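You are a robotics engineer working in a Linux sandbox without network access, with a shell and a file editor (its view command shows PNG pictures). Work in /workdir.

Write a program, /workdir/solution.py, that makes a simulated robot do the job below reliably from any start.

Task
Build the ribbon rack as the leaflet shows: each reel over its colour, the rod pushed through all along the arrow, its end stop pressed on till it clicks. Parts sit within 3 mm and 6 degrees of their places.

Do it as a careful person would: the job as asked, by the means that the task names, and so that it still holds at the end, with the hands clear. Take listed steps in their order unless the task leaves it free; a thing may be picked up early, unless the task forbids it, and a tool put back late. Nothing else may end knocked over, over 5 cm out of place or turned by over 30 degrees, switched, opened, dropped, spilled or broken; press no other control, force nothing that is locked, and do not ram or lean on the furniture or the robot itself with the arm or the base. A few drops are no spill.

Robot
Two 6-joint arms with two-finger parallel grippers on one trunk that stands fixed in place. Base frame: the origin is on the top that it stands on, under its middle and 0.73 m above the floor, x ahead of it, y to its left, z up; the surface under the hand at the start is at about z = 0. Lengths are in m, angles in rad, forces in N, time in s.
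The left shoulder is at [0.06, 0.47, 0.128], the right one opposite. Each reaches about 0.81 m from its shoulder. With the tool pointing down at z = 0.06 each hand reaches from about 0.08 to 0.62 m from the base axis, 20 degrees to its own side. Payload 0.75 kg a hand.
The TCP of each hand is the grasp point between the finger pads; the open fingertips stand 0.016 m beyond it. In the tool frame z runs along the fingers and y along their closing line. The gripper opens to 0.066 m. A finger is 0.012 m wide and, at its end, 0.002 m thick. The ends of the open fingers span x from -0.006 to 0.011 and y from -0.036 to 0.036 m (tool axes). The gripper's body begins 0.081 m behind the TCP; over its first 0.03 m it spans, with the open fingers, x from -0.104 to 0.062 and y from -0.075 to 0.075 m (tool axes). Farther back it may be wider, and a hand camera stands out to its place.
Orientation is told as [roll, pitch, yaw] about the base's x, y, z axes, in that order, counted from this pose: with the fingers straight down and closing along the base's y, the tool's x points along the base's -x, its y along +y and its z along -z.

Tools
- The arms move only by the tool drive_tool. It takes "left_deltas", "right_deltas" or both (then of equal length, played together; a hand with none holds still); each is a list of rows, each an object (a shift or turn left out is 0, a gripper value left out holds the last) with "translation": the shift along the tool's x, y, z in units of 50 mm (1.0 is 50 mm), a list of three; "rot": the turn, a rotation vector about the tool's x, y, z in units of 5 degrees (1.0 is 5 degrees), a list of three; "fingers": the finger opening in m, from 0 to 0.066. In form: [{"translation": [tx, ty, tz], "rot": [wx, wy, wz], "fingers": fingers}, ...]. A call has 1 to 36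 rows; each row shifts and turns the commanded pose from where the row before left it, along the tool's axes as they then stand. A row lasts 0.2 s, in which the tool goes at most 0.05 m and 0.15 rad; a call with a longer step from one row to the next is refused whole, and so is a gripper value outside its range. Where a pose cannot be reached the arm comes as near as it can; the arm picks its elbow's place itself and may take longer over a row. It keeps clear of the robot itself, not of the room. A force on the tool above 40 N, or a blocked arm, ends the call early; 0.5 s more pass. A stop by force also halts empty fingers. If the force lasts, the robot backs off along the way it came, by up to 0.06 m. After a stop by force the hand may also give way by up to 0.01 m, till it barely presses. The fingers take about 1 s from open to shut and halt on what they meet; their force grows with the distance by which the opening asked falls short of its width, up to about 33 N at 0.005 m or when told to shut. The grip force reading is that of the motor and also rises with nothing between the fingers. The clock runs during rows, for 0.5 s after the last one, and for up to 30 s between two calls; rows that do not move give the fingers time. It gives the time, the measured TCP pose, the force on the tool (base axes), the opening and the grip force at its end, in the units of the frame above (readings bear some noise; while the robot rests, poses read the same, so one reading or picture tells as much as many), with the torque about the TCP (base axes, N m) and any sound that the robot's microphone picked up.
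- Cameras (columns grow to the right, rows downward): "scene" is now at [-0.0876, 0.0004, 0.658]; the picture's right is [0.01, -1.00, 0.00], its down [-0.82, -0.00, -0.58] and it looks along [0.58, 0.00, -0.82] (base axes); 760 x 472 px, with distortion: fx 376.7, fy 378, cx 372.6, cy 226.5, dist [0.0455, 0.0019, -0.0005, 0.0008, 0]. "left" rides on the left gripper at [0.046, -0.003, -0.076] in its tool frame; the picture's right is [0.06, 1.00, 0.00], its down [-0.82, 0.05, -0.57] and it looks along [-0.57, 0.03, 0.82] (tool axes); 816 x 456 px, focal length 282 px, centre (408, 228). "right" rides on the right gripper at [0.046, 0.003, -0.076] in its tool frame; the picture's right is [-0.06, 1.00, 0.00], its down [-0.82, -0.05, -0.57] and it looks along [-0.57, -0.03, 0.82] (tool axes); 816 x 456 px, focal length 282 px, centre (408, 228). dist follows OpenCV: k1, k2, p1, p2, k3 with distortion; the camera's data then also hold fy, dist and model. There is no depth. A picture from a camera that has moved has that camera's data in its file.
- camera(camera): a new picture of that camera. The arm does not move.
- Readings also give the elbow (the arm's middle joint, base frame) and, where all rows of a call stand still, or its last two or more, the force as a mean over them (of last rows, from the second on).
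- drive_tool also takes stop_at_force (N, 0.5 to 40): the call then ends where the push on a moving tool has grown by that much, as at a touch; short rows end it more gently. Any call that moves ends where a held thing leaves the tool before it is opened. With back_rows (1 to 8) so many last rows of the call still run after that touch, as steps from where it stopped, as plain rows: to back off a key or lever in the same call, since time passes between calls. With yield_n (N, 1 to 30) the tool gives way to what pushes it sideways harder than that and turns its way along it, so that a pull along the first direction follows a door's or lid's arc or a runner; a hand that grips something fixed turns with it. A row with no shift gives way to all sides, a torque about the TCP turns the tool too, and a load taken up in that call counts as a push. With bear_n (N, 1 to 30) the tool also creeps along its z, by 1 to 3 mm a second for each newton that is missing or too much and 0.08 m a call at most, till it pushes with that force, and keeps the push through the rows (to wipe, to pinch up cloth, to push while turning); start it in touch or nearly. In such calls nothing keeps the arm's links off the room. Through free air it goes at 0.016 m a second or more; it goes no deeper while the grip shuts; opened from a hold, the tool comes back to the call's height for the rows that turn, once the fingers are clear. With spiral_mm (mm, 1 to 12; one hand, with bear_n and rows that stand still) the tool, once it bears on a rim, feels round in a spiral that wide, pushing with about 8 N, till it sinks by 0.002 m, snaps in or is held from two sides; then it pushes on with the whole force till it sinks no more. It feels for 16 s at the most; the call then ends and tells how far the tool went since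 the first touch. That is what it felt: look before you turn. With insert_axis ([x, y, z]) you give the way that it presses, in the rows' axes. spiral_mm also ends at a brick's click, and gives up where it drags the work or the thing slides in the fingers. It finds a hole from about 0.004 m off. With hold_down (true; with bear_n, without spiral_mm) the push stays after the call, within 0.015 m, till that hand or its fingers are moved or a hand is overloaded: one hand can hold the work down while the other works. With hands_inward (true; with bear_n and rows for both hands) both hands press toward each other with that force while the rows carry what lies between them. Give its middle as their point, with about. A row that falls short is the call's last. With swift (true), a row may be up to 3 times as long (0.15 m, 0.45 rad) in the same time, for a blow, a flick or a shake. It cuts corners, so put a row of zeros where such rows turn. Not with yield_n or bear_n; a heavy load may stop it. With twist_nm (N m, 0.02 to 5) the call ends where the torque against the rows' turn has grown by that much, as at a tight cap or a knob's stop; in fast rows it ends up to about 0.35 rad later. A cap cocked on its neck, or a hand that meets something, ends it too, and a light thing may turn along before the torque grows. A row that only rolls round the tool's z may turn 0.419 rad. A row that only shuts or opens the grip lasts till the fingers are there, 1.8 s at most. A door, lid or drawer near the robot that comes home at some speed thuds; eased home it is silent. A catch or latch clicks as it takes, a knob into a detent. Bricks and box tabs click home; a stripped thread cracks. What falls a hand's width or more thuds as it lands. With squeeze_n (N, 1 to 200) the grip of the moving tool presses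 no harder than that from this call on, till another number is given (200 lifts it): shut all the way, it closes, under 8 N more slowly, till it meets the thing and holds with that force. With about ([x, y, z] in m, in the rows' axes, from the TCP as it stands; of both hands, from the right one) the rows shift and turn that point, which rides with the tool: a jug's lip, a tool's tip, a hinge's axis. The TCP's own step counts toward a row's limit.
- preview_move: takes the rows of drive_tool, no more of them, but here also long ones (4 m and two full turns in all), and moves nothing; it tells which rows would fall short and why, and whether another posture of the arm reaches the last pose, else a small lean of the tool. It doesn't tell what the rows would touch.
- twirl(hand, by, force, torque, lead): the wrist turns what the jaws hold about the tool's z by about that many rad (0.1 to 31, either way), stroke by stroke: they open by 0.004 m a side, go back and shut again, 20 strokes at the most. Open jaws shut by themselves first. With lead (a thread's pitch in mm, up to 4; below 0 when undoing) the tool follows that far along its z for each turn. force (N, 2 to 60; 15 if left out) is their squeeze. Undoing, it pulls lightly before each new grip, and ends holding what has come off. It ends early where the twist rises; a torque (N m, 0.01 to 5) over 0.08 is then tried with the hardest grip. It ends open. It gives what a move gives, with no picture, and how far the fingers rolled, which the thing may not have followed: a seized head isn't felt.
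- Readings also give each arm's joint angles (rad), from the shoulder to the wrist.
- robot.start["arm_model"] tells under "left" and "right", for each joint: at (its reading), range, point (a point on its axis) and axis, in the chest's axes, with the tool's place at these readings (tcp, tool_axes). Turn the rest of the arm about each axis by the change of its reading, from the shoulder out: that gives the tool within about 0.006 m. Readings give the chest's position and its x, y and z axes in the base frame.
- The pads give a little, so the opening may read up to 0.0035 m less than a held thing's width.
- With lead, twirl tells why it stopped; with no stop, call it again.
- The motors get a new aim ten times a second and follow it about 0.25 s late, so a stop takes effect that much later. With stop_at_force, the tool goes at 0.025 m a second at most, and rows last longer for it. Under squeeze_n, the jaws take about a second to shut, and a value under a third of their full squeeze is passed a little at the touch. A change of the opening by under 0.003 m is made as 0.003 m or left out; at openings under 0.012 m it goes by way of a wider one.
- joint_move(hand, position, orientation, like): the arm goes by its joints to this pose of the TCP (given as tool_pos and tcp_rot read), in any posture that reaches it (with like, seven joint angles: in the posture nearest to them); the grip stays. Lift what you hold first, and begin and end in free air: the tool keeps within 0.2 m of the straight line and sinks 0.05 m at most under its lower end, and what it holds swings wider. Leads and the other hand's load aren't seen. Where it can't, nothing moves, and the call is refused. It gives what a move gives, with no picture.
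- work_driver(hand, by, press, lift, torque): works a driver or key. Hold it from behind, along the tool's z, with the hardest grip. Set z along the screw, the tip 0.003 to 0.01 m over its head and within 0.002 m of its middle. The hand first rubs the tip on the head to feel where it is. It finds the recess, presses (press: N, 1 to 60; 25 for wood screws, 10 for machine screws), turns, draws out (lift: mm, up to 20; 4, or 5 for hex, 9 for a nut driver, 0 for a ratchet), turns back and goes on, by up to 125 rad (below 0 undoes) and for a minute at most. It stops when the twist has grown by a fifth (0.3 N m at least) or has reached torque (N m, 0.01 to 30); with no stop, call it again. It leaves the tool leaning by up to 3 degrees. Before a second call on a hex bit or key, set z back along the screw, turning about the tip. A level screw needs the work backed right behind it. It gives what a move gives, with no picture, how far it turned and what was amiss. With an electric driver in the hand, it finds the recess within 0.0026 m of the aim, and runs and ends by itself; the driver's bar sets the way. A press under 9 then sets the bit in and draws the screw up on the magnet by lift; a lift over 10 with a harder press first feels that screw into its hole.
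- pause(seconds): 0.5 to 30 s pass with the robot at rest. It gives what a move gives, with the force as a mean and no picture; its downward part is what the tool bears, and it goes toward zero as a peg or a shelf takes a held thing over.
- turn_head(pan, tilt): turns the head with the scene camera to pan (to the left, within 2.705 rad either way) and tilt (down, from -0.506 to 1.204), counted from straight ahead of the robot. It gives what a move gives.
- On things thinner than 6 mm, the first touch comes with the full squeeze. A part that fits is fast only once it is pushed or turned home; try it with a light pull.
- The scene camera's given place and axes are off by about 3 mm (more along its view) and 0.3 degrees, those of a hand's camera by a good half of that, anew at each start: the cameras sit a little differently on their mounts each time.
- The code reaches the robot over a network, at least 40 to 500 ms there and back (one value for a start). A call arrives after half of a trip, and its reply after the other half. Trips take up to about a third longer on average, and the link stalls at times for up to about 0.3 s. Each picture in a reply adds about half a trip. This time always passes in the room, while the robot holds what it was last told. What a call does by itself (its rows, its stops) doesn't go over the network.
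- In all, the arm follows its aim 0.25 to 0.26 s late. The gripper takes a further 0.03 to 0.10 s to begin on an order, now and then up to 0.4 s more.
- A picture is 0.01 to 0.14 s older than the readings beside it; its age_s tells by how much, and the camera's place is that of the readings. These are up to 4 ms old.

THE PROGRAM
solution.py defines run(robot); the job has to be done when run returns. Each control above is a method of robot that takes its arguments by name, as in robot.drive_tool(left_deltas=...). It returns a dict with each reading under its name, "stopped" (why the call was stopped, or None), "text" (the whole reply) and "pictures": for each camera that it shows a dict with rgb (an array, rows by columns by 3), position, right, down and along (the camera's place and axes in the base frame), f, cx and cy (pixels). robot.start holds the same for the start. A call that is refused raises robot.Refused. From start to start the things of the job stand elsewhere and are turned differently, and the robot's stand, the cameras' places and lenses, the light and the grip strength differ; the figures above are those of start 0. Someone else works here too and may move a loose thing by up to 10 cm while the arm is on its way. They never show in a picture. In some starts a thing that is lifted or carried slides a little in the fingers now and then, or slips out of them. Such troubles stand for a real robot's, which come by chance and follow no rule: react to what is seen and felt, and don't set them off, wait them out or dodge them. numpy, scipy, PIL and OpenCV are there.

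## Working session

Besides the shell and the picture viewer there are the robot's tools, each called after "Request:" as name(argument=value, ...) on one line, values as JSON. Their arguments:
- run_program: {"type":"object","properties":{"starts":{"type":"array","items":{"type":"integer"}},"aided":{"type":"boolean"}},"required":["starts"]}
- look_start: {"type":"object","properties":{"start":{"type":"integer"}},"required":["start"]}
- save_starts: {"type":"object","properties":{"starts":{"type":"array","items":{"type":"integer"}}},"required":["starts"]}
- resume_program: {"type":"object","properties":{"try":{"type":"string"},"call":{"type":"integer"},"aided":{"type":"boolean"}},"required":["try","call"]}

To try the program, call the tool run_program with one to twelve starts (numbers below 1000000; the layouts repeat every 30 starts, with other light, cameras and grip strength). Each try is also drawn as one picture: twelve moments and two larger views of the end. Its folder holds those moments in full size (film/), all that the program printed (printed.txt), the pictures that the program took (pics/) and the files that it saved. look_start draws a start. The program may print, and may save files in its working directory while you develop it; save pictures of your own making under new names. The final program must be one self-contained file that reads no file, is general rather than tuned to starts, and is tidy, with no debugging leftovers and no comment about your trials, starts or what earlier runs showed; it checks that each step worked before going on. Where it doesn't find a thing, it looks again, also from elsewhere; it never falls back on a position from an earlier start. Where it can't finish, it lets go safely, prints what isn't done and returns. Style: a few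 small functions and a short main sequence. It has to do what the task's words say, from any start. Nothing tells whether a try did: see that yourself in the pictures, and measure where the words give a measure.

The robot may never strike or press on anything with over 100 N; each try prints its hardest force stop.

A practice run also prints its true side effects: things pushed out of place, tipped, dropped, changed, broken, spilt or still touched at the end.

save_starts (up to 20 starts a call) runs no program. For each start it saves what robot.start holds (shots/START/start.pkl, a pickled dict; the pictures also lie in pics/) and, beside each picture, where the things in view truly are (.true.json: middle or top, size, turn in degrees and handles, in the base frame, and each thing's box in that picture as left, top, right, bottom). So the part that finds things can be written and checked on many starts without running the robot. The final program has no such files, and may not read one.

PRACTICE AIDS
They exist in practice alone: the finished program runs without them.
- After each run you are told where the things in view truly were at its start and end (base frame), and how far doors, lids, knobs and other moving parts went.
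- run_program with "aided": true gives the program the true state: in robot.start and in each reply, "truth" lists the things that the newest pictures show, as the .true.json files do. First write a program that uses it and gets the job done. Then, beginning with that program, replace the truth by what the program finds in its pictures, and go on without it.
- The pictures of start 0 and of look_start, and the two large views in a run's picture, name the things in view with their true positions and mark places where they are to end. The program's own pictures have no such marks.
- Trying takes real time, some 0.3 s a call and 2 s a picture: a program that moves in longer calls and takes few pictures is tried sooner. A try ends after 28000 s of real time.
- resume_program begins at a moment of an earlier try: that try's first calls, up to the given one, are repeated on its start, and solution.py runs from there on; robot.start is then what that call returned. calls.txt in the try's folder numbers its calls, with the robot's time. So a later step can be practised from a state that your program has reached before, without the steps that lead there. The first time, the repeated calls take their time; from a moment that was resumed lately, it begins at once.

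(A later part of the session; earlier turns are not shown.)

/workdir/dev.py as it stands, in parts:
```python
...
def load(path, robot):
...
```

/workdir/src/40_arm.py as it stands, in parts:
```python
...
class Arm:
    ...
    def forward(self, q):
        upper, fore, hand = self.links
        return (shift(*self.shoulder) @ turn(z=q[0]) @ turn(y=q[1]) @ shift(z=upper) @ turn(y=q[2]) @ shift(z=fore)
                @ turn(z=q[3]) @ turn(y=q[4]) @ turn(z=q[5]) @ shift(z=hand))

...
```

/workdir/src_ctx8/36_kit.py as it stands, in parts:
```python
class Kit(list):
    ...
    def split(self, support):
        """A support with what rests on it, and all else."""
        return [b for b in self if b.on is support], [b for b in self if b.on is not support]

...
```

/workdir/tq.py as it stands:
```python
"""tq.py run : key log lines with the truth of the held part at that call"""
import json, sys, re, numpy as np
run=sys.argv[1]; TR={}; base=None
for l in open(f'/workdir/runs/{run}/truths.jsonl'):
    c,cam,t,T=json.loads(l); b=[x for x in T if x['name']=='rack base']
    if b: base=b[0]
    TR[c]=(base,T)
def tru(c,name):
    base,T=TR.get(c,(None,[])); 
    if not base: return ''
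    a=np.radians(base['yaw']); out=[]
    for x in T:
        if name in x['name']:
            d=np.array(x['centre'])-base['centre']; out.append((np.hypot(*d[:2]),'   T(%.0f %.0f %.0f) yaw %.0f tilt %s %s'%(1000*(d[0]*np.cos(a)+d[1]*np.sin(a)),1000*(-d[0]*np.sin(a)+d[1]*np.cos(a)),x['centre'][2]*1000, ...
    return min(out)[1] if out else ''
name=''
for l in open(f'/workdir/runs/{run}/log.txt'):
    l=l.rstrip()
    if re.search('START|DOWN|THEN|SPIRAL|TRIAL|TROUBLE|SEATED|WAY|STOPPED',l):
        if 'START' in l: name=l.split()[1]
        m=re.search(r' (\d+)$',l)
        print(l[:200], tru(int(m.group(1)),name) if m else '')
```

View /workdir/v/a.png

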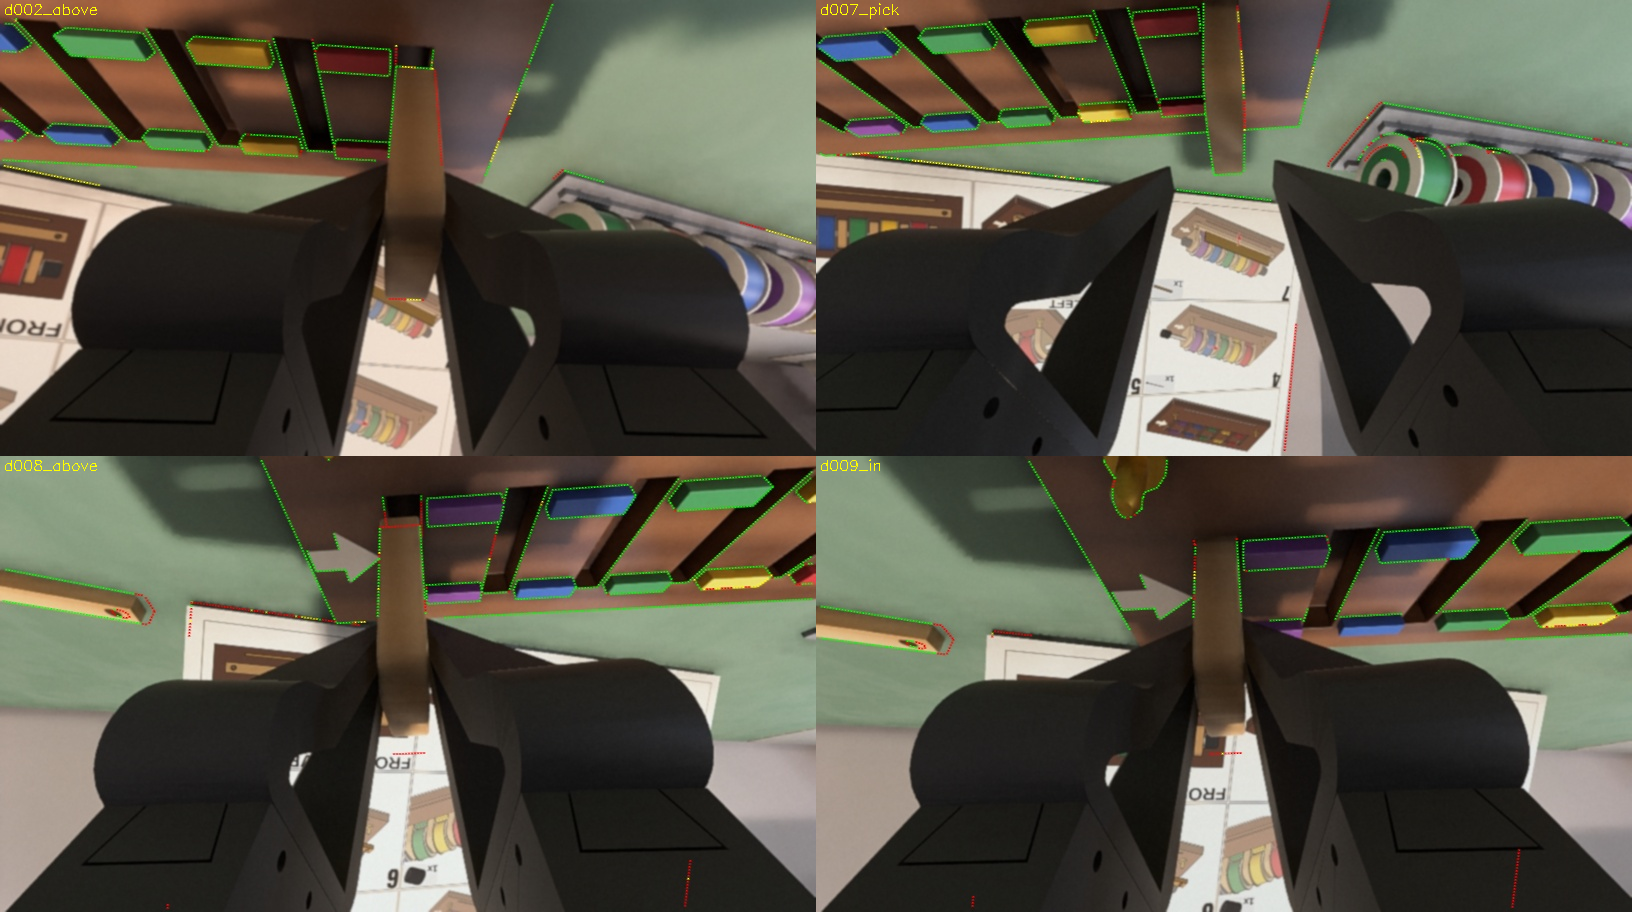

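```bash
cd /workdir; cat > t41.py <<'EOF'
import json, sys, re, numpy as np
for run in sys.argv[1:]:
    TR={}; base=None
    for l in open(f'/workdir/runs/{run}/truths.jsonl'):
        c,cam,t,T=json.loads(l); b=[x for x in T if x['name']=='rack base']
        if b: base=b[0]
        TR[c]=(base,T)
    errs=[]; head=None; seq=''
    def flush():
        if head: print(head, '| z err %.1f'%np.mean(errs[:3]) if errs else '', seq)
    for l in open(f'/workdir/runs/{run}/log.txt'):
        if l.startswith(' WAY'): flush(); head=l.split()[1][0]+' '+l[l.index('['):l.index(']')+1].replace('.0',''); errs=[]; seq=''; first=None
        if l.startswith('  sight') and head and first is None: first=l.split()[2]; head+=' from '+first
        if l.startswith('  at part'): head+=' at '+' '.join(re.findall(r'-?\d+\.\d',l)[:3])
        if l.startswith('  hold'): head+=' hold '+' '.join(re.findall(r'-?\d+\.\d+',l)[:4])
        if l.startswith(' START'): name=l.split()[1]; top={'divider':22,'guide':25,'scale':21}[name]; z0={'divider':41,'guide':31,'scale':25}[name]
        m=re.match(r' START.*\[(.*)\] (\d+)',l)
        if m:
            z=float(m.group(1).split()[2])+top; base,T=TR[int(m.group(2))]
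            t=max((x for x in T if name in x['name']), key=lambda x:x['centre'][2]); errs.append(z-(t['centre'][2]*1000-z0))
        m=re.match(r'  (DOWN|THEN).* (\d+)$',l)
        if m:
            base,T=TR[int(m.group(2))]; c=[x for x in T if name in x['name']]
            last=min(c,key=lambda x:np.hypot(*(np.array(x['centre'])-t['centre'])[:2]))['centre'][2]*1000-z0
        if l.startswith(' TRIAL'): seq+=' %s%.0f'%('+' if 'True' in l else '-', last)
    flush(); print()
EOF
python3 t41.py 053_start66 053_start64 053_start74
```

```text
l [-74, 25, 102, -15, 69, 143] from divider at -0.2 -0.6 0.2 hold 10.80 0.0 0.2 0.3 | z err 3.9  -10 -11 -11 -11 -11
r [68, 45, 65, -21, 66, 82] from base at -0.3 -0.0 0.6 hold 10.80 -0.0 -0.3 0.0 | z err 0.2  +1 +1
l [-69, 20, 108, -13, 68, 148] from divider at -0.2 -0.2 -0.4 hold 10.80 0.0 0.0 0.9 | z err -0.5  -10 -11 -12 -11 +1
r [66, 52, 58, -32, 65, 85] from base at -0.8 0.1 0.4 hold 10.80 0.0 0.2 -0.1 | z err 0.1  +2 +2
l [-62, 16, 114, -11, 68, 154] from divider at -0.7 0.4 -0.7 hold 10.80 -0.0 -0.6 1.0 | z err 3.7  +1 -10 -10 -11 -10
r [68, 45, 65, -21, 66, 82] from base at -0.5 -0.7 0.6 hold 10.80 0.0 0.3 0.6 | z err 0.2  +1 +3
l [-53, 19, 113, -12, 76, -17] from divider at 0.4 0.3 0.2 hold 10.80 0.0 0.4 0.8 | z err 1.8  -10 -11 -11 -11 -11
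r [68, 45, 64, -21, 67, 82] from base at -1.0 0.2 -0.5 hold 10.80 -0.0 -0.6 0.7 | z err 0.5  -10 +1
r [11, 42, 75, 1, 58, -10] from guide at 0.5 -0.4 0.5 hold 12.70 0.1 0.0 0.2 | z err 1.2  -16 -14 -16 -14 +1
r [70, 27, 96, -0, 52, 4] from scale at -0.0 0.7 -0.2 hold 2.50 0.4 0.0 1.1 | z err 0.9  +0 -8 +1 +0

l [-85, 18, 112, 26, 44, -79] from divider at -0.7 1.2 -0.1 hold 10.90 -0.0 -1.3 0.3 | z err -0.7  +1 +2
r [65, 55, 51, -27, 56, 61] from base at -0.2 -0.6 1.2 hold 10.90 0.0 1.7 1.6 | z err 6.8  -0 -11 -10 -0 -0
r [50, 28, 92, -16, 44, 45] from base at -0.3 1.4 -0.4 hold 10.90 -0.0 -1.0 0.8 | z err 9.2  -0 -0 -0 -10 -11
r [50, 28, 92, -16, 44, 45] from base at -1.9 0.3 1.0 hold 10.90 -0.0 -0.8 -0.8 | z err 0.9  +1 -11 +1
l [-80, 12, 120, 26, 41, -76] from divider at -0.0 1.0 -0.1 hold 10.90 -0.0 -1.8 0.6 | z err -0.2  +1 -10 +1
r [67, 53, 60, -42, 49, 75] from base at -0.1 -0.3 -0.5 hold 10.90 0.0 0.6 1.5 | z err 1.1  +0 -9 -10 -9 -10
r [55, 32, 86, -17, 47, 49] from base at -0.8 0.2 0.6 hold 10.90 -0.0 -0.2 0.2 | z err 4.1  -10 -10 -11 -11 -11
r [55, 32, 86, -17, 47, 49] from base at -0.5 0.4 0.1 hold 10.90 -0.0 -1.0 0.2 | z err 0.4  +2 +3
l [-75, 5, 127, 26, 38, -71] from divider at 0.2 0.4 0.2 hold 10.90 -0.0 -0.4 0.1 | z err 0.4  +0 +1
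r [67, 53, 60, -42, 49, 75] from base at -0.2 -1.0 0.5 hold 10.90 0.0 1.3 0.3 | z err 1.8  +2 -9 -9 -10 -10
r [59, 37, 79, -18, 51, 53] from base at 0.0 0.1 0.1 hold 10.90 0.0 0.1 0.3 | z err 0.4  +2 +2
l [-68, -1, 134, 24, 35, -61] from divider at -0.7 0.2 0.7 hold 10.90 -0.0 -0.3 0.5 | z err 0.2  +1 -10 +1
r [67, 53, 59, -42, 49, 75] from base at 1.4 -0.6 -2.2 hold 10.90 0.0 1.2 2.5 | z err 0.3  +2 +1
r [8, 38, 83, -5, 61, 109] from guide at -1.0 0.2 1.0 hold 13.00 0.8 0.0 -0.6 | z err -0.4  +0 +0 -8 -16 -8 +0
r [67, 29, 94, -4, 61, 136] from scale at 1.2 1.6 -0.3 hold 2.50 -1.6 0.0 0.8 | z err -1.3  +2 +3 +3 +4

l [-69, 35, 92, -37, 75, 132] from divider at 0.5 -0.4 0.1 hold 10.80 -0.0 -0.2 0.3 | z err 0.1  +2 +0
r [75, 38, 78, -21, 55, 71] from base at -0.3 -1.2 -2.0 hold 10.80 0.0 0.7 3.1 | z err 4.3  -0 -9 -8 -9 -7
r [46, 43, 67, 10, 87, -151] from base at -0.0 0.6 -0.5 hold 10.80 -0.0 -0.8 0.7 | z err 0.4  +0 +1
l [-75, 22, 106, -22, 61, 120] from divider at 0.4 -0.0 0.8 hold 10.80 -0.0 -0.1 0.4 | z err 4.6  -0 +0
r [75, 38, 78, -21, 55, 71] from base at -0.4 -0.8 -1.3 hold 10.80 0.0 0.5 1.8 | z err 0.5  +1 +0
l [-98, 12, 119, 25, 53, -111] from divider at 0.1 0.9 0.9 hold 10.80 -0.0 -1.1 0.1 | z err 4.4  -11 +0
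r [75, 38, 78, -21, 55, 71] from base at 0.8 -0.6 -0.6 hold 10.80 0.0 0.8 1.4 | z err 0.0  +0 +2
l [-112, 13, 127, 43, 63, -137] from divider at -0.1 -0.5 0.2 hold 10.80 0.0 0.4 0.1 | z err 1.9  -11 -11 +0
r [18, 20, 111, 7, 48, -86] from guide at 0.1 0.5 -0.1 hold 12.80 0.2 0.0 1.5 | z err -1.4  -15 +2 -16 +3
r [85, 21, 105, -2, 49, 15] from scale at -0.1 0.7 -0.5 hold 2.40 1.0 0.0 1.3 | z err -1.5  +1 +6 +6 +6
```

```bash
cd /workdir; cat > t42.py <<'EOF'
import json, pickle, sys, re
from dev import *
run=sys.argv[1]
K,hands,_=pickle.load(open(f'runs/{run}/divider_1.state','rb')); H={h.side:h for h in hands}
LOGS=pickle.load(open(f'runs/{run}/log.pkl','rb')); byt={round(l['t'],1):l for l in LOGS}
name=sys.argv[2]
for l in open(f'runs/{run}/truths.jsonl'):
    c,cam,t,T=json.loads(l)
    if t is None or not any(int(a)<=c<=int(a)+6 for a in sys.argv[3:]): continue
    e=byt.get(round(t,1))
    if not e: continue
    p=H[e['side']].forward(e['q'])[:3,3]
    x=min((x for x in T if name in x['name']), key=lambda x:norm(x['centre']-p))
    print(c, e['n'], 'rows', (p*1000).round(), ((x['centre']-p)*1000).round(1), x['tilt'])
EOF
python3 t42.py 053_start64 divider 77 176; python3 tq.py 053_start74 | grep -A60 "WAY right.* 3 " | cut -c1-135 | head -50
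```

```text
77 10 rows [387.  49.  48.] [ 1.5 -3.9 -7.4] 0
79 4 rows [386.  49.  60.] [ 2.  -3.2 -4.9] 0
80 4 rows [387.  48. 141.] [  1.3  -3.1 -11.1] 1
81 14 rows [ 441. -144.   94.] [  0.6  -4.2 -11.5] 1
83 3 rows [ 440. -144.   73.] [  1.6  -3.8 -10.7] 1
177 5 rows [ 392. -137.  111.] [ -0.9  -0.6 -57.8] 0
178 6 rows [ 393. -135.  105.] [ -1.6  -3.4 -52.4] 0
179 10 rows [ 394. -134.   59.] [-2.6 -4.2 -6.3] 0
181 4 rows [ 394. -133.   73.] [ -2.5  -4.2 -14.3] 3
182 3 rows [ 393. -132.  142.] [ -2.2  -3.6 -14.5] 3
 WAY right -0.76 8.33 2.74 3 [85.0, 21.0, 105.0, -2.0, 49.0, 15.0] [63.0, 55.0, 48.0, -3.0, 81.0, 139.0] 
 START scale 0 [0.6 -0.6 -1.8 -0.0 0.2 0.0] 532    T(3 -46 44) yaw 0 tilt 1 [0.029, 0.06]
  DOWN 7 [0.4 0.8 11.1 0.2 -0.1 -0.3] [0.6 1.8 5.2] 533    T(4 -48 36) yaw 0 tilt 1 [0.02, 0.052]
   STOPPED 534 stopped in row 3 (right hand): it sank and bears again, or is held from two sides; the commanded pose is now the measure
  SPIRAL [  0.2  -4.1 -11.9] stopped in row 3 (right hand): it sank and bears again, or is held from two sides; the commanded pose is n
  THEN slide 0 [0.7 0.7 -0.4 0.7 0.3 -0.2] [-1.2 -4.3 -2.6] 535    T(-0 -48 26) yaw 0 tilt 1 [0.01, 0.041]
  THEN [0.7 0.7 0.4 0.8 0.6 0.3] 536    T(-0 -48 26) yaw 0 tilt 1 [0.01, 0.041]
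 TRIAL scale True 
 START scale 1 [-0.1 -0.1 1.1 0.5 0.2 -0.2] 545    T(4 -48 48) yaw 0 tilt 1 [0.033, 0.063]
  DOWN 7 [0.8 1.4 11.2 0.2 0.1 -0.2] [1.8 2.8 6.6] 546    T(2 -49 37) yaw 0 tilt 0 [0.022, 0.052]
   STOPPED 547 stopped in row 3 (right hand): it sank and bears again, or is held from two sides; the commanded pose is now the measure
  SPIRAL [ 1.4 -8.7 -9.4] stopped in row 3 (right hand): it sank and bears again, or is held from two sides; the commanded pose is now 
  THEN slide 0 [6.4 0.5 1.8 0.1 0.1 -0.2] [1.8 2.9 8.8] 548    T(-7 -49 31) yaw 0 tilt 4 [0.01, 0.052]
  THEN [7.0 0.4 2.1 0.2 0.3 -0.3] 549    T(-7 -49 31) yaw 0 tilt 4 [0.01, 0.052]
 TRIAL scale True 
 START scale 2 [-0.1 -0.1 0.2 0.2 -0.0 0.2] 556    T(4 -49 50) yaw 1 tilt 4 [0.029, 0.072]
  DOWN 7 [0.4 1.9 11.1 0.4 -0.1 -0.2] [ 1.9  4.7 10.5] 557    T(3 -51 37) yaw 1 tilt 0 [0.022, 0.052]
   STOPPED 558 stopped in row 3 (right hand): it sank and bears again, or is held from two sides; the commanded pose is now the measure
  SPIRAL [ 1.5 -9.5 -9.5] stopped in row 3 (right hand): it sank and bears again, or is held from two sides; the commanded pose is now 
  THEN slide 0 [7.0 0.7 1.6 0.2 -0.1 -0.2] [2.3 6.5 4.8] 559    T(-7 -49 31) yaw 0 tilt 4 [0.01, 0.052]
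  THEN [7.3 0.6 2.1 0.2 0.0 -0.2] 560    T(-7 -49 31) yaw 0 tilt 4 [0.01, 0.052]
 TRIAL scale True 
 START scale 3 [0.2 0.1 0.6 0.1 0.1 0.0] 569    T(4 -48 51) yaw 0 tilt 3 [0.03, 0.072]
  DOWN 7 [0.6 1.3 10.4 0.3 0.2 -0.1] [0.5 1.2 5.6] 570    T(4 -49 37) yaw 1 tilt 0 [0.022, 0.053]
   STOPPED 571 stopped in row 3 (right hand): it sank and bears again, or is held from two sides; the commanded pose is now the measure
  SPIRAL [ 2.  -9.  -9.3] stopped in row 3 (right hand): it sank and bears again, or is held from two sides; the commanded pose is now 
  THEN slide 0 [7.0 0.7 1.3 0.3 -0.0 -0.3] [ -6.1 -10.2   2.5] 572    T(-7 -48 31) yaw 0 tilt 4 [0.01, 0.052]
  THEN [7.0 0.8 2.0 0.4 -0.0 0.3] 573    T(-7 -48 31) yaw 0 tilt 4 [0.01, 0.052]
 TRIAL scale True 
 SEATED scale True [0.0 0.0 0.1 -0.0 -0.5 -0.2] 
```

```bash
cd /workdir; python3 tq.py 053_start66 | grep -A32 "WAY right.* 14 " | cut -c1-125; python3 tq.py 053_start64 | grep -A34 "WAY right.* 14 " | cut -c1-125 | tail -22
```

```text
 WAY right 16.00 0.00 3.42 14 [11.0, 42.0, 75.0, 1.0, 58.0, -10.0] [58.0, 42.0, 69.0, 2.0, 64.0, -26.0] 
 START guide bar 0 [-0.0 -0.7 -2.1 -0.0 0.4 -0.2] 565    T(5 -27 53) yaw 0 tilt 1 [0.046, 0.061]
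  DOWN 11 [0.4 -0.7 16.5 -0.2 -0.3 -0.3] [-0.2 -0.2 11.7] 566    T(5 -27 47) yaw 0 tilt 0 [0.042, 0.052]
  THEN resting [-5.2 -1.4 16.3 -0.1 0.0 -0.6] 567    T(5 -27 47) yaw 0 tilt 0 [0.042, 0.052]
 TRIAL guide bar False 
 START guide bar 1 [0.2 0.2 -1.4 0.3 0.1 0.1] 574    T(-2 -27 54) yaw 1 tilt 0 [0.048, 0.06]
  DOWN 11 [0.1 -0.4 14.6 0.0 0.1 -0.2] [-0.3  0.6  9.4] 575    T(-2 -27 45) yaw 0 tilt 0 [0.04, 0.05]
  THEN resting [-3.1 -0.8 16.3 -0.0 -0.0 -0.3] 576    T(-2 -27 45) yaw 0 tilt 0 [0.04, 0.05]
 TRIAL guide bar False 
 START guide bar 2 [-1.0 0.2 -1.0 0.1 0.4 0.1] 583    T(-5 -29 53) yaw 1 tilt 1 [0.046, 0.06]
  DOWN 11 [1.8 -0.6 17.9 -0.1 -0.2 -0.0] [ 1.8  3.9 14.5] 584    T(-7 -27 47) yaw 1 tilt 0 [0.042, 0.052]
  THEN resting [6.3 -1.2 16.3 -0.1 -0.0 -0.2] 585    T(-7 -27 47) yaw 1 tilt 0 [0.042, 0.052]
 TRIAL guide bar False 
 START guide bar 3 [-0.5 -0.1 0.3 -0.2 0.1 -0.3] 592    T(-2 -27 56) yaw 0 tilt 0 [0.051, 0.061]
  DOWN 11 [-0.8 -1.0 13.9 -0.0 0.3 -0.0] [-0.2 -0.2  9.2] 593    T(-1 -27 45) yaw 0 tilt 0 [0.04, 0.05]
  DOWN 4 [-0.8 -0.8 13.1 -0.1 -0.0 -0.2] [-1.1 -3.  18.9] 594    T(-1 -27 45) yaw 0 tilt 1 [0.04, 0.05]
  DOWN -1 [0.2 -1.0 12.0 -0.1 -0.3 -0.2] [-4.5 -6.4 21.6] 595    T(-1 -27 45) yaw 0 tilt 0 [0.04, 0.05]
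  THEN [1.2 -1.2 12.5 -0.3 -0.4 -0.2] 596    T(-1 -27 45) yaw 0 tilt 0 [0.04, 0.05]
 TRIAL guide bar False 
 START guide bar 4 [-0.3 -0.1 -0.0 0.1 0.1 -0.2] 605    T(-1 -27 56) yaw 0 tilt 1 [0.051, 0.062]
  DOWN 11 [0.1 0.1 11.9 0.2 0.2 -0.1] [0.8 1.3 3.4] 606    T(-1 -27 43) yaw 0 tilt 1 [0.038, 0.048]
  DOWN 4 [-0.0 0.0 5.3 0.1 0.1 0.1] [0.8 1.8 3.7] 607    T(-1 -27 36) yaw 0 tilt 1 [0.031, 0.041]
  DOWN -1 [-0.2 0.1 0.4 0.1 0.2 -0.0] [0.5 2.4 3.3] 608    T(-1 -27 32) yaw 0 tilt 1 [0.027, 0.037]
  THEN [0.7 -0.2 0.6 -0.3 0.1 -0.5] 609    T(-1 -27 32) yaw 0 tilt 1 [0.027, 0.037]
 TRIAL guide bar True 
 SEATED guide bar True [-0.1 -0.0 0.8 -0.0 0.0 -0.3] 
 WAY right 16.00 0.00 2.74 3 [70.0, 27.0, 96.0, -0.0, 52.0, 4.0] [59.0, 39.0, 76.0, 2.0, 61.0, -25.0] 
 START scale 0 [1.1 0.3 1.1 -0.1 -0.1 -0.1] 640    T(1 -47 46) yaw 0 tilt 1 [0.031, 0.061]
  DOWN 7 [1.4 0.4 8.8 -0.1 -0.2 0.0] [0.6 1.  2.8] 641    T(1 -47 33) yaw 0 tilt 1 [0.017, 0.048]
  THEN slide 0 [-0.8 1.0 1.2 -0.1 -0.1 -0.1] [-0.8 -0.8  4.7] 642    T(-0 -47 25) yaw 0 tilt 1 [0.01, 0.04]
  THEN [-0.3 -0.2 1.6 -0.2 -0.4 -0.2] 643    T(-0 -47 25) yaw 0 tilt 1 [0.01, 0.04]
 TRIAL scale True 
 START scale 1 [-0.3 -0.2 -0.2 -0.2 0.1 -0.2] 652    T(3 -47 45) yaw 0 tilt 1 [0.03, 0.06]
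 START guide bar 2 [-0.3 0.6 1.4 0.2 0.2 0.1] 932    T(1 -26 58) yaw 0 tilt 1 [0.051, 0.064]
  DOWN 11 [-0.3 0.5 12.5 -0.1 0.2 -0.1] [1.8 4.4 7. ] 933    T(0 -27 44) yaw 0 tilt 2 [0.036, 0.052]
  DOWN 4 [-0.6 0.4 7.0 -0.1 0.1 -0.0] [-1.4 -2.   7.7] 934    T(0 -27 39) yaw 0 tilt 4 [0.026, 0.053]
  DOWN -1 [-0.6 0.5 7.0 -0.1 0.2 -0.1] [-1.4  0.2 14.4] 935    T(0 -26 39) yaw 0 tilt 4 [0.026, 0.053]
  THEN [-2.1 1.1 8.1 -0.5 3.1 -0.3] 936    T(0 -26 39) yaw 0 tilt 4 [0.026, 0.053]
 TRIAL guide bar False 
 START guide bar 3 [-0.2 -0.1 0.3 0.1 0.0 0.2] 943    T(1 -27 57) yaw 0 tilt 1 [0.051, 0.063]
  DOWN 11 [0.3 -0.1 15.4 0.1 -0.1 -0.1] [ -7.5 -10.3   8.3] 944    T(2 -27 47) yaw 0 tilt 0 [0.042, 0.052]
  THEN resting [1.1 -0.1 16.3 -0.1 -0.0 -0.1] 945    T(2 -27 47) yaw 0 tilt 0 [0.042, 0.052]
 TRIAL guide bar False 
 START guide bar 4 [0.6 -0.4 -0.9 -0.1 0.1 -0.1] 952    T(1 -28 55) yaw 0 tilt 0 [0.05, 0.061]
  DOWN 11 [0.2 1.5 13.6 0.2 0.3 -0.2] [1.7 2.9 4.3] 953    T(0 -26 45) yaw 0 tilt 1 [0.037, 0.052]
  DOWN 4 [0.3 1.5 7.5 0.2 0.3 -0.2] [1.5 4.1 8.1] 954    T(0 -26 39) yaw 0 tilt 4 [0.026, 0.053]
  DOWN -1 [0.3 1.6 7.5 0.2 0.3 -0.2] [-2.5 -2.2 14.8] 955    T(0 -26 39) yaw 0 tilt 4 [0.026, 0.053]
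  THEN [-1.2 1.6 8.1 0.2 2.5 -0.1] 956    T(0 -26 39) yaw 0 tilt 4 [0.026, 0.053]
 TRIAL guide bar False 
 START guide bar 5 [-0.0 0.4 -0.8 -0.1 0.0 0.1] 963    T(1 -27 55) yaw 0 tilt 1 [0.049, 0.061]
  DOWN 11 [-0.4 0.1 13.4 -0.0 0.0 0.0] [2.4 5.  5.4] 964    T(1 -27 44) yaw 0 tilt 0 [0.039, 0.05]
  DOWN 4 [-0.8 0.4 5.5 -0.1 -0.1 0.2] [1.9 2.8 4.2] 965    T(0 -27 36) yaw 0 tilt 0 [0.031, 0.041]
  DOWN -1 [-0.5 0.2 0.5 -0.1 -0.1 0.1] [2.1 2.8 5.1] 966    T(0 -27 32) yaw 0 tilt 0 [0.026, 0.037]
  THEN [-1.1 -0.0 0.0 0.1 -0.7 0.1] 967    T(0 -27 31) yaw 0 tilt 0 [0.026, 0.037]
 TRIAL guide bar True 
```

```bash
cd /workdir; ls; wc -l src/*; cat src/00_head* src/10_shapes* src/20_models*
```

```text
__pycache__
build.py
bundle.py
dev.py
dry.py
dry_a.txt
dry_b.txt
e.py
ed.py
full.py
mont.py
pics
runs
shots
solution.py
src
src_ctx5
src_ctx7
src_ctx8
src_old
src_v3
start0
t1.py
t10.py
t11.py
t12.py
t13.py
t14.py
t15.py
t16.py
t17.py
t18.py
t2.py
t20.py
t21.py
t22.py
t23.py
t24.py
t25.py
t26.py
t27.py
t28.py
t3.py
t30.py
t31.py
t32.py
t33.py
t34.py
t35.py
t36.py
t37.py
t38.py
t4.py
t40.py
t41.py
t42.py
t5.py
t6.py
t7.py
t8.py
t9.py
tq.py
tr.py
v
xlib.py
zoom.py
   63 src/00_head.py
   86 src/10_shapes.py
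   71 src/20_models.py
  215 src/30_vision.py
   98 src/35_find.py
   62 src/36_kit.py
  153 src/40_arm.py
  182 src/50_hand.py
  187 src/60_handling.py
   69 src/70_steps.py
  241 src/75_rod.py
   78 src/78_bar.py
  110 src/90_main.py
 1615 total
"""Builds the ribbon rack: dividers, reels, rod, end stop, guide bar and scale.

Every thing has a small model of convex solids whose outline is fitted to the pictures.
The hands are steered by what their own cameras see of the held part and of its place.
Lengths are in metres, angles in degrees, and poses are 4 x 4 matrices.
"""
from collections import namedtuple

import cv2
import numpy as np
from scipy.optimize import linear_sum_assignment
from scipy.spatial import ConvexHull, Delaunay
from scipy.spatial.transform import Rotation

MM = 0.001


# ---------------------------------------------------------------- poses

def shift(x=0.0, y=0.0, z=0.0):
    pose = np.eye(4)
    pose[:3, 3] = x, y, z
    return pose


def turn(x=0.0, y=0.0, z=0.0):
    pose = np.eye(4)
    pose[:3, :3] = cv2.Rodrigues(np.radians([x, y, z]))[0]
    return pose


def from_twist(twist):
    return shift(*twist[:3]) @ turn(*twist[3:])


def to_twist(pose):
    return np.r_[pose[:3, 3], Rotation.from_matrix(pose[:3, :3]).as_rotvec(degrees=True)]


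def in_metres(twist):
    """A twist given in mm and degrees."""
    return np.multiply(twist, (MM, MM, MM, 1, 1, 1))


def step(x=0.0, y=0.0, z=0.0):
    """A shift given in mm."""
    return shift(x * MM, y * MM, z * MM)


def between(a, b):
    """Shift and turn from pose a to pose b, in the axes of a."""
    return to_twist(inv(a) @ b)


def apply(pose, points):
    return np.asarray(points) @ pose[:3, :3].T + pose[:3, 3]


def heading(pose):
    return np.degrees(np.arctan2(pose[1, 0], pose[0, 0]))


inv, norm = np.linalg.inv, np.linalg.norm


# ---------------------------------------------------------------- shapes

class Shape:
    """Convex solids, each given in mm as (first end polygon, second end polygon, colour)."""

    def __init__(self, solids):
        normals, offsets, ends, faces, owners, starts = [], [], [], [], [], []
        for index, (a, b, _) in enumerate(solids):
            a, b = np.array(a) * MM, np.array(b) * MM
            a2, b2, first, count = np.roll(a, -1, 0), np.roll(b, -1, 0), len(normals), len(a)
            normal = np.vstack([np.cross(b2 - a, b - a2), np.cross(a, a2).sum(0), np.cross(b, b2).sum(0)])
            normal /= norm(normal, axis=1, keepdims=True)
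            on_face = np.vstack([a, a[0], b[0]])
            normal *= np.sign(((on_face - (a + b).mean(0) / 2) * normal).sum(1))[:, None]
            starts.append(first)
            normals += list(normal)
            offsets += list((normal * on_face).sum(1))
            for i in range(count):
                ends += [(a[i], b[i]), (a[i], a2[i]), (b[i], b2[i])]
                faces += [(first + i, first + other) for other in ((i - 1) % count, count, count + 1)]
                owners += [index] * 3
        self.normals, self.offsets, self.starts = np.float32(normals), np.float32(offsets), starts
        self.ends, self.faces, self.owners = np.array(ends), np.array(faces), np.array(owners)
        self.colours = np.array([solid[2] for solid in solids], float)
        self.corners = self.ends[:, 0]
        self.radius = norm(self.ends, axis=2).max()

    def silhouette(self, eye):
        facing = self.normals @ eye > self.offsets
        rim = facing[self.faces[:, 0]] != facing[self.faces[:, 1]]
        return self.ends[rim], self.owners[rim]

    def cast(self, eye, rays):
        """Depth of the first solid on each ray, its index and the index of its face."""
        depth, (solid, face) = np.full(len(rays), np.inf), np.zeros((2, len(rays)), int)
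        near = norm(np.cross(rays, eye), axis=1) < self.radius * norm(rays, axis=1)
        slope = np.float32(rays[near]) @ self.normals.T + np.float32(1e-12)
        cut = np.float32(self.offsets - self.normals @ eye) / slope
        enter = np.maximum.reduceat(np.where(slope < 0, cut, -np.inf), self.starts, axis=1)
        leave = np.minimum.reduceat(np.where(slope > 0, cut, np.inf), self.starts, axis=1)
        enter[(enter >= leave) | (enter < 0)] = np.inf
        depth[near], solid[near] = enter.min(1), enter.argmin(1)
        face[near] = abs(cut - depth[near, None]).argmin(1)
        return depth, solid, face


def prism(axis, low, high, polygon, colour, upper=None):
    ends = (polygon, low), (polygon if upper is None else upper, high)
    return (*(np.insert(np.array(p, float), axis, at, axis=1) for p, at in ends), colour)


def box(x, y, z, colour):
    return prism(2, *z, [(x[0], y[0]), (x[1], y[0]), (x[1], y[1]), (x[0], y[1])], colour)


def disc(axis, low, high, radius, colour, at=(0, 0), upper=None, sides=20):
    angles = np.arange(sides) * 2 * np.pi / sides
    ring = np.c_[np.cos(angles), np.sin(angles)] * (1 + 3.3 / sides ** 2)
    return prism(axis, low, high, ring * radius + at, colour, ring * (upper or radius) + at)


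def spots(half, radius, colour, at=(0, 0), sides=20):
    """Round marks on the two faces of a part that is twice so thick along x."""
    return [disc(0, *around(side * half, 0.02), radius, colour, at, sides=sides) for side in (-1, 1)]


def around(middle, half):
    return middle - half, middle + half


class Body:
    """A shape at a pose, and the body that it rests on: itself where that is the table, none where it is in a hand.

    The pose of a loose body is known only roughly, so it is no landmark. A missing one has to be searched for.
    """
    loose = missing = False

    def __init__(self, name, shape, pose, on=None):
        self.name, self.shape, self.pose, self.on = name, shape, pose, on or self

    def distance(self, points):
        """About how far the nearest of these points is from the body."""
        beyond = apply(inv(self.pose), points) @ self.shape.normals.T - self.shape.offsets
        return np.maximum.reduceat(beyond, self.shape.starts, axis=1).min()


# ---------------------------------------------------------------- the things, in mm and RGB

TABLE, WALNUT, HOLLOW, BEECH = (123, 142, 121), (122, 86, 70), (36, 24, 18), (205, 165, 120)
WHITE, BRASS, STEEL, GREY, BLACK = (205, 198, 192), (205, 160, 60), (205, 207, 212), (130, 130, 138), (48, 48, 50)
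RIBBONS = {'purple reel': (140, 85, 160), 'blue reel': (70, 100, 170), 'green reel': (75, 140, 88),
           'yellow reel': (230, 185, 60), 'red reel': (190, 58, 62)}
UNKNOWN = (np.nan,) * 3

DECK, ROW, PITCH, GROOVE, PEGS = 22, 18, 40, -48, ((-115, -28), (115, -28))
AXLE = DECK + 34.7
SLOTS = [PITCH * (i - 2.5) for i in range(6)]
CRADLES = {colour: PITCH * (2 - i) for i, colour in enumerate(RIBBONS)}


def base_shape():
    """x runs along the base to the arrow's end, y from the scale's groove to the reels."""
    face = DECK - 1, DECK + 0.02
    solids = [box((-139.5, 139.5), (-57.8, 57.8), (DECK - 16, DECK), WALNUT), box((-102.2, 102.2), around(GROOVE, 1.85), face, HOLLOW),
              box((125.6, 138), around(ROW, 4.9), face, WHITE),
              prism(2, *face, [(125.6, ROW - 12), (125.6, ROW + 12), (110.2, ROW)], WHITE)]
    solids += [box(around(x, 6.2), around(ROW, 23.3), face, HOLLOW) for x in SLOTS]
    solids += [box(around(x, 11.9), around(ROW + side, 2.9), (DECK, DECK + 5.7), RIBBONS[colour])
               for colour, x in CRADLES.items() for side in (-19, 19)]
    for at in PEGS:
        solids += [disc(2, DECK, DECK + 4, 6.4, BRASS, at, sides=12), disc(2, DECK, DECK + 17, 2.75, BRASS, at, sides=8),
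                   disc(2, DECK + 17, DECK + 20.3, 2.75, BRASS, at, upper=1.5, sides=8)]
    return Shape(solids)


def divider_shape():
    corner = [(9 + 14 * np.cos(a), 47 + 14 * np.sin(a)) for a in np.linspace(0, np.pi / 2, 5)]
    return Shape([prism(0, -6, 6, [(-23, 0), (23, 0)] + corner + [(-y, z) for y, z in corner[::-1]], BEECH),
                  *spots(6, 5.7, (90, 68, 52), (0, 47), sides=12)])


def reel_shape(colour):
    return Shape([disc(0, -12, -10.4, 29, WHITE, sides=32), disc(0, 10.4, 12, 29, WHITE, sides=32),
                  disc(0, -11, 11, 26.8, colour, sides=32), *spots(12, 22, colour), *spots(12.02, 13, WHITE)])


def finger_shape(side, tip, root, back, colour):
    """A tapering finger; tip and root are given as (least x, greatest x, thickness, z)."""
    ends = [[(x0, -back * side), (x1, -back * side), (x1, y * side), (x0, y * side)] for x0, x1, y, _ in (tip, root)]
    return prism(2, tip[3], root[3], ends[0], colour, ends[1])


BASE, DIVIDER = base_shape(), divider_shape()
REELS, ANY_REEL = {name: reel_shape(colour) for name, colour in RIBBONS.items()}, reel_shape(UNKNOWN)
ROD = Shape([disc(0, -125.5, -103.5, 10.8, BLACK), disc(0, -103.5, 118, 4.9, STEEL, sides=16),
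             disc(0, 118, 125.5, 4.9, STEEL, upper=1.8, sides=16)])
STOP = Shape([disc(0, -11, 9, 10.8, BLACK), disc(0, 9, 11, 10.8, BLACK, upper=8.5), disc(0, -11.02, -10.9, 5.2, (5, 5, 5))])
BAR = Shape([box((-125, 125), (-7, 7), (0, 10), BEECH)] + [disc(2, 9.9, 10.02, 3.5, HOLLOW, (x, 0), sides=12) for x, _ in PEGS])
SCALE = Shape([box((-101.6, 101.6), (-1.45, 1.45), (0, 30), (210, 175, 80))])
DIVIDER_TRAY = Shape([box((-130, 130), (-32.2, 32.2), (0, 12.5), GREY)])
REEL_TRAY = Shape([box((-135, 135), (-30, 30), (0, 4.5), GREY)])
ROD_TRAY = Shape([box((-125, 126), (-66, 18), (0, 4.5), (150, 148, 155))]
                 + [box(around(x, 5), around(y, 2.5), (4.5, 29.5), GREY) for x in (-75, 75) for y in (-8.5, 8.5)])
SCALE_TRAY = Shape([box((-60, 60), (-16, 16), (0, 12), GREY)])
LEAFLET = Shape([prism(0, -210, 210, [(0, 0), (4, 0), (141, 269), (137, 269)], (225, 215, 200))])
FINGERTIPS = {side: Shape([finger_shape(side, (-1.85, 8, 1.85, 15.7), (-7.9, 17, 11, -20.3), 0, BLACK)]) for side in (-1, 1)}
FINGER_ROOTS = {side: Shape([finger_shape(side, (-10, 19, 13, -18), (-14, 27, 19, -45), 1, UNKNOWN),
                             box((-14, 32), (-side, 24 * side), (-64, -45), UNKNOWN)]) for side in (-1, 1)}
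FINGER_MASKS = {side: Shape([finger_shape(side, (-3, 9.2, 2.8, 17), (-9.5, 18.5, 12.5, -20), 0.6, UNKNOWN)]) for side in (-1, 1)}
FINGER_POINTS = np.array([(np.interp(-z, (-15.7, 20, 45), xs), y * np.interp(-z, (-15.7, 20, 45), (1.85, 11, 19)), z)
                          for z in np.arange(15.7, -60, -5) for xs in ((-1.85, -8, -14), (3, 4, 6), (8, 17, 27)) for y in (0, 1)])


def finger_bodies(tool, opening, kinds=(FINGER_MASKS, FINGER_ROOTS)):
    return [Body('finger', shapes[side], tool @ shift(y=side * opening / 2)) for shapes in kinds for side in (-1, 1)]
```

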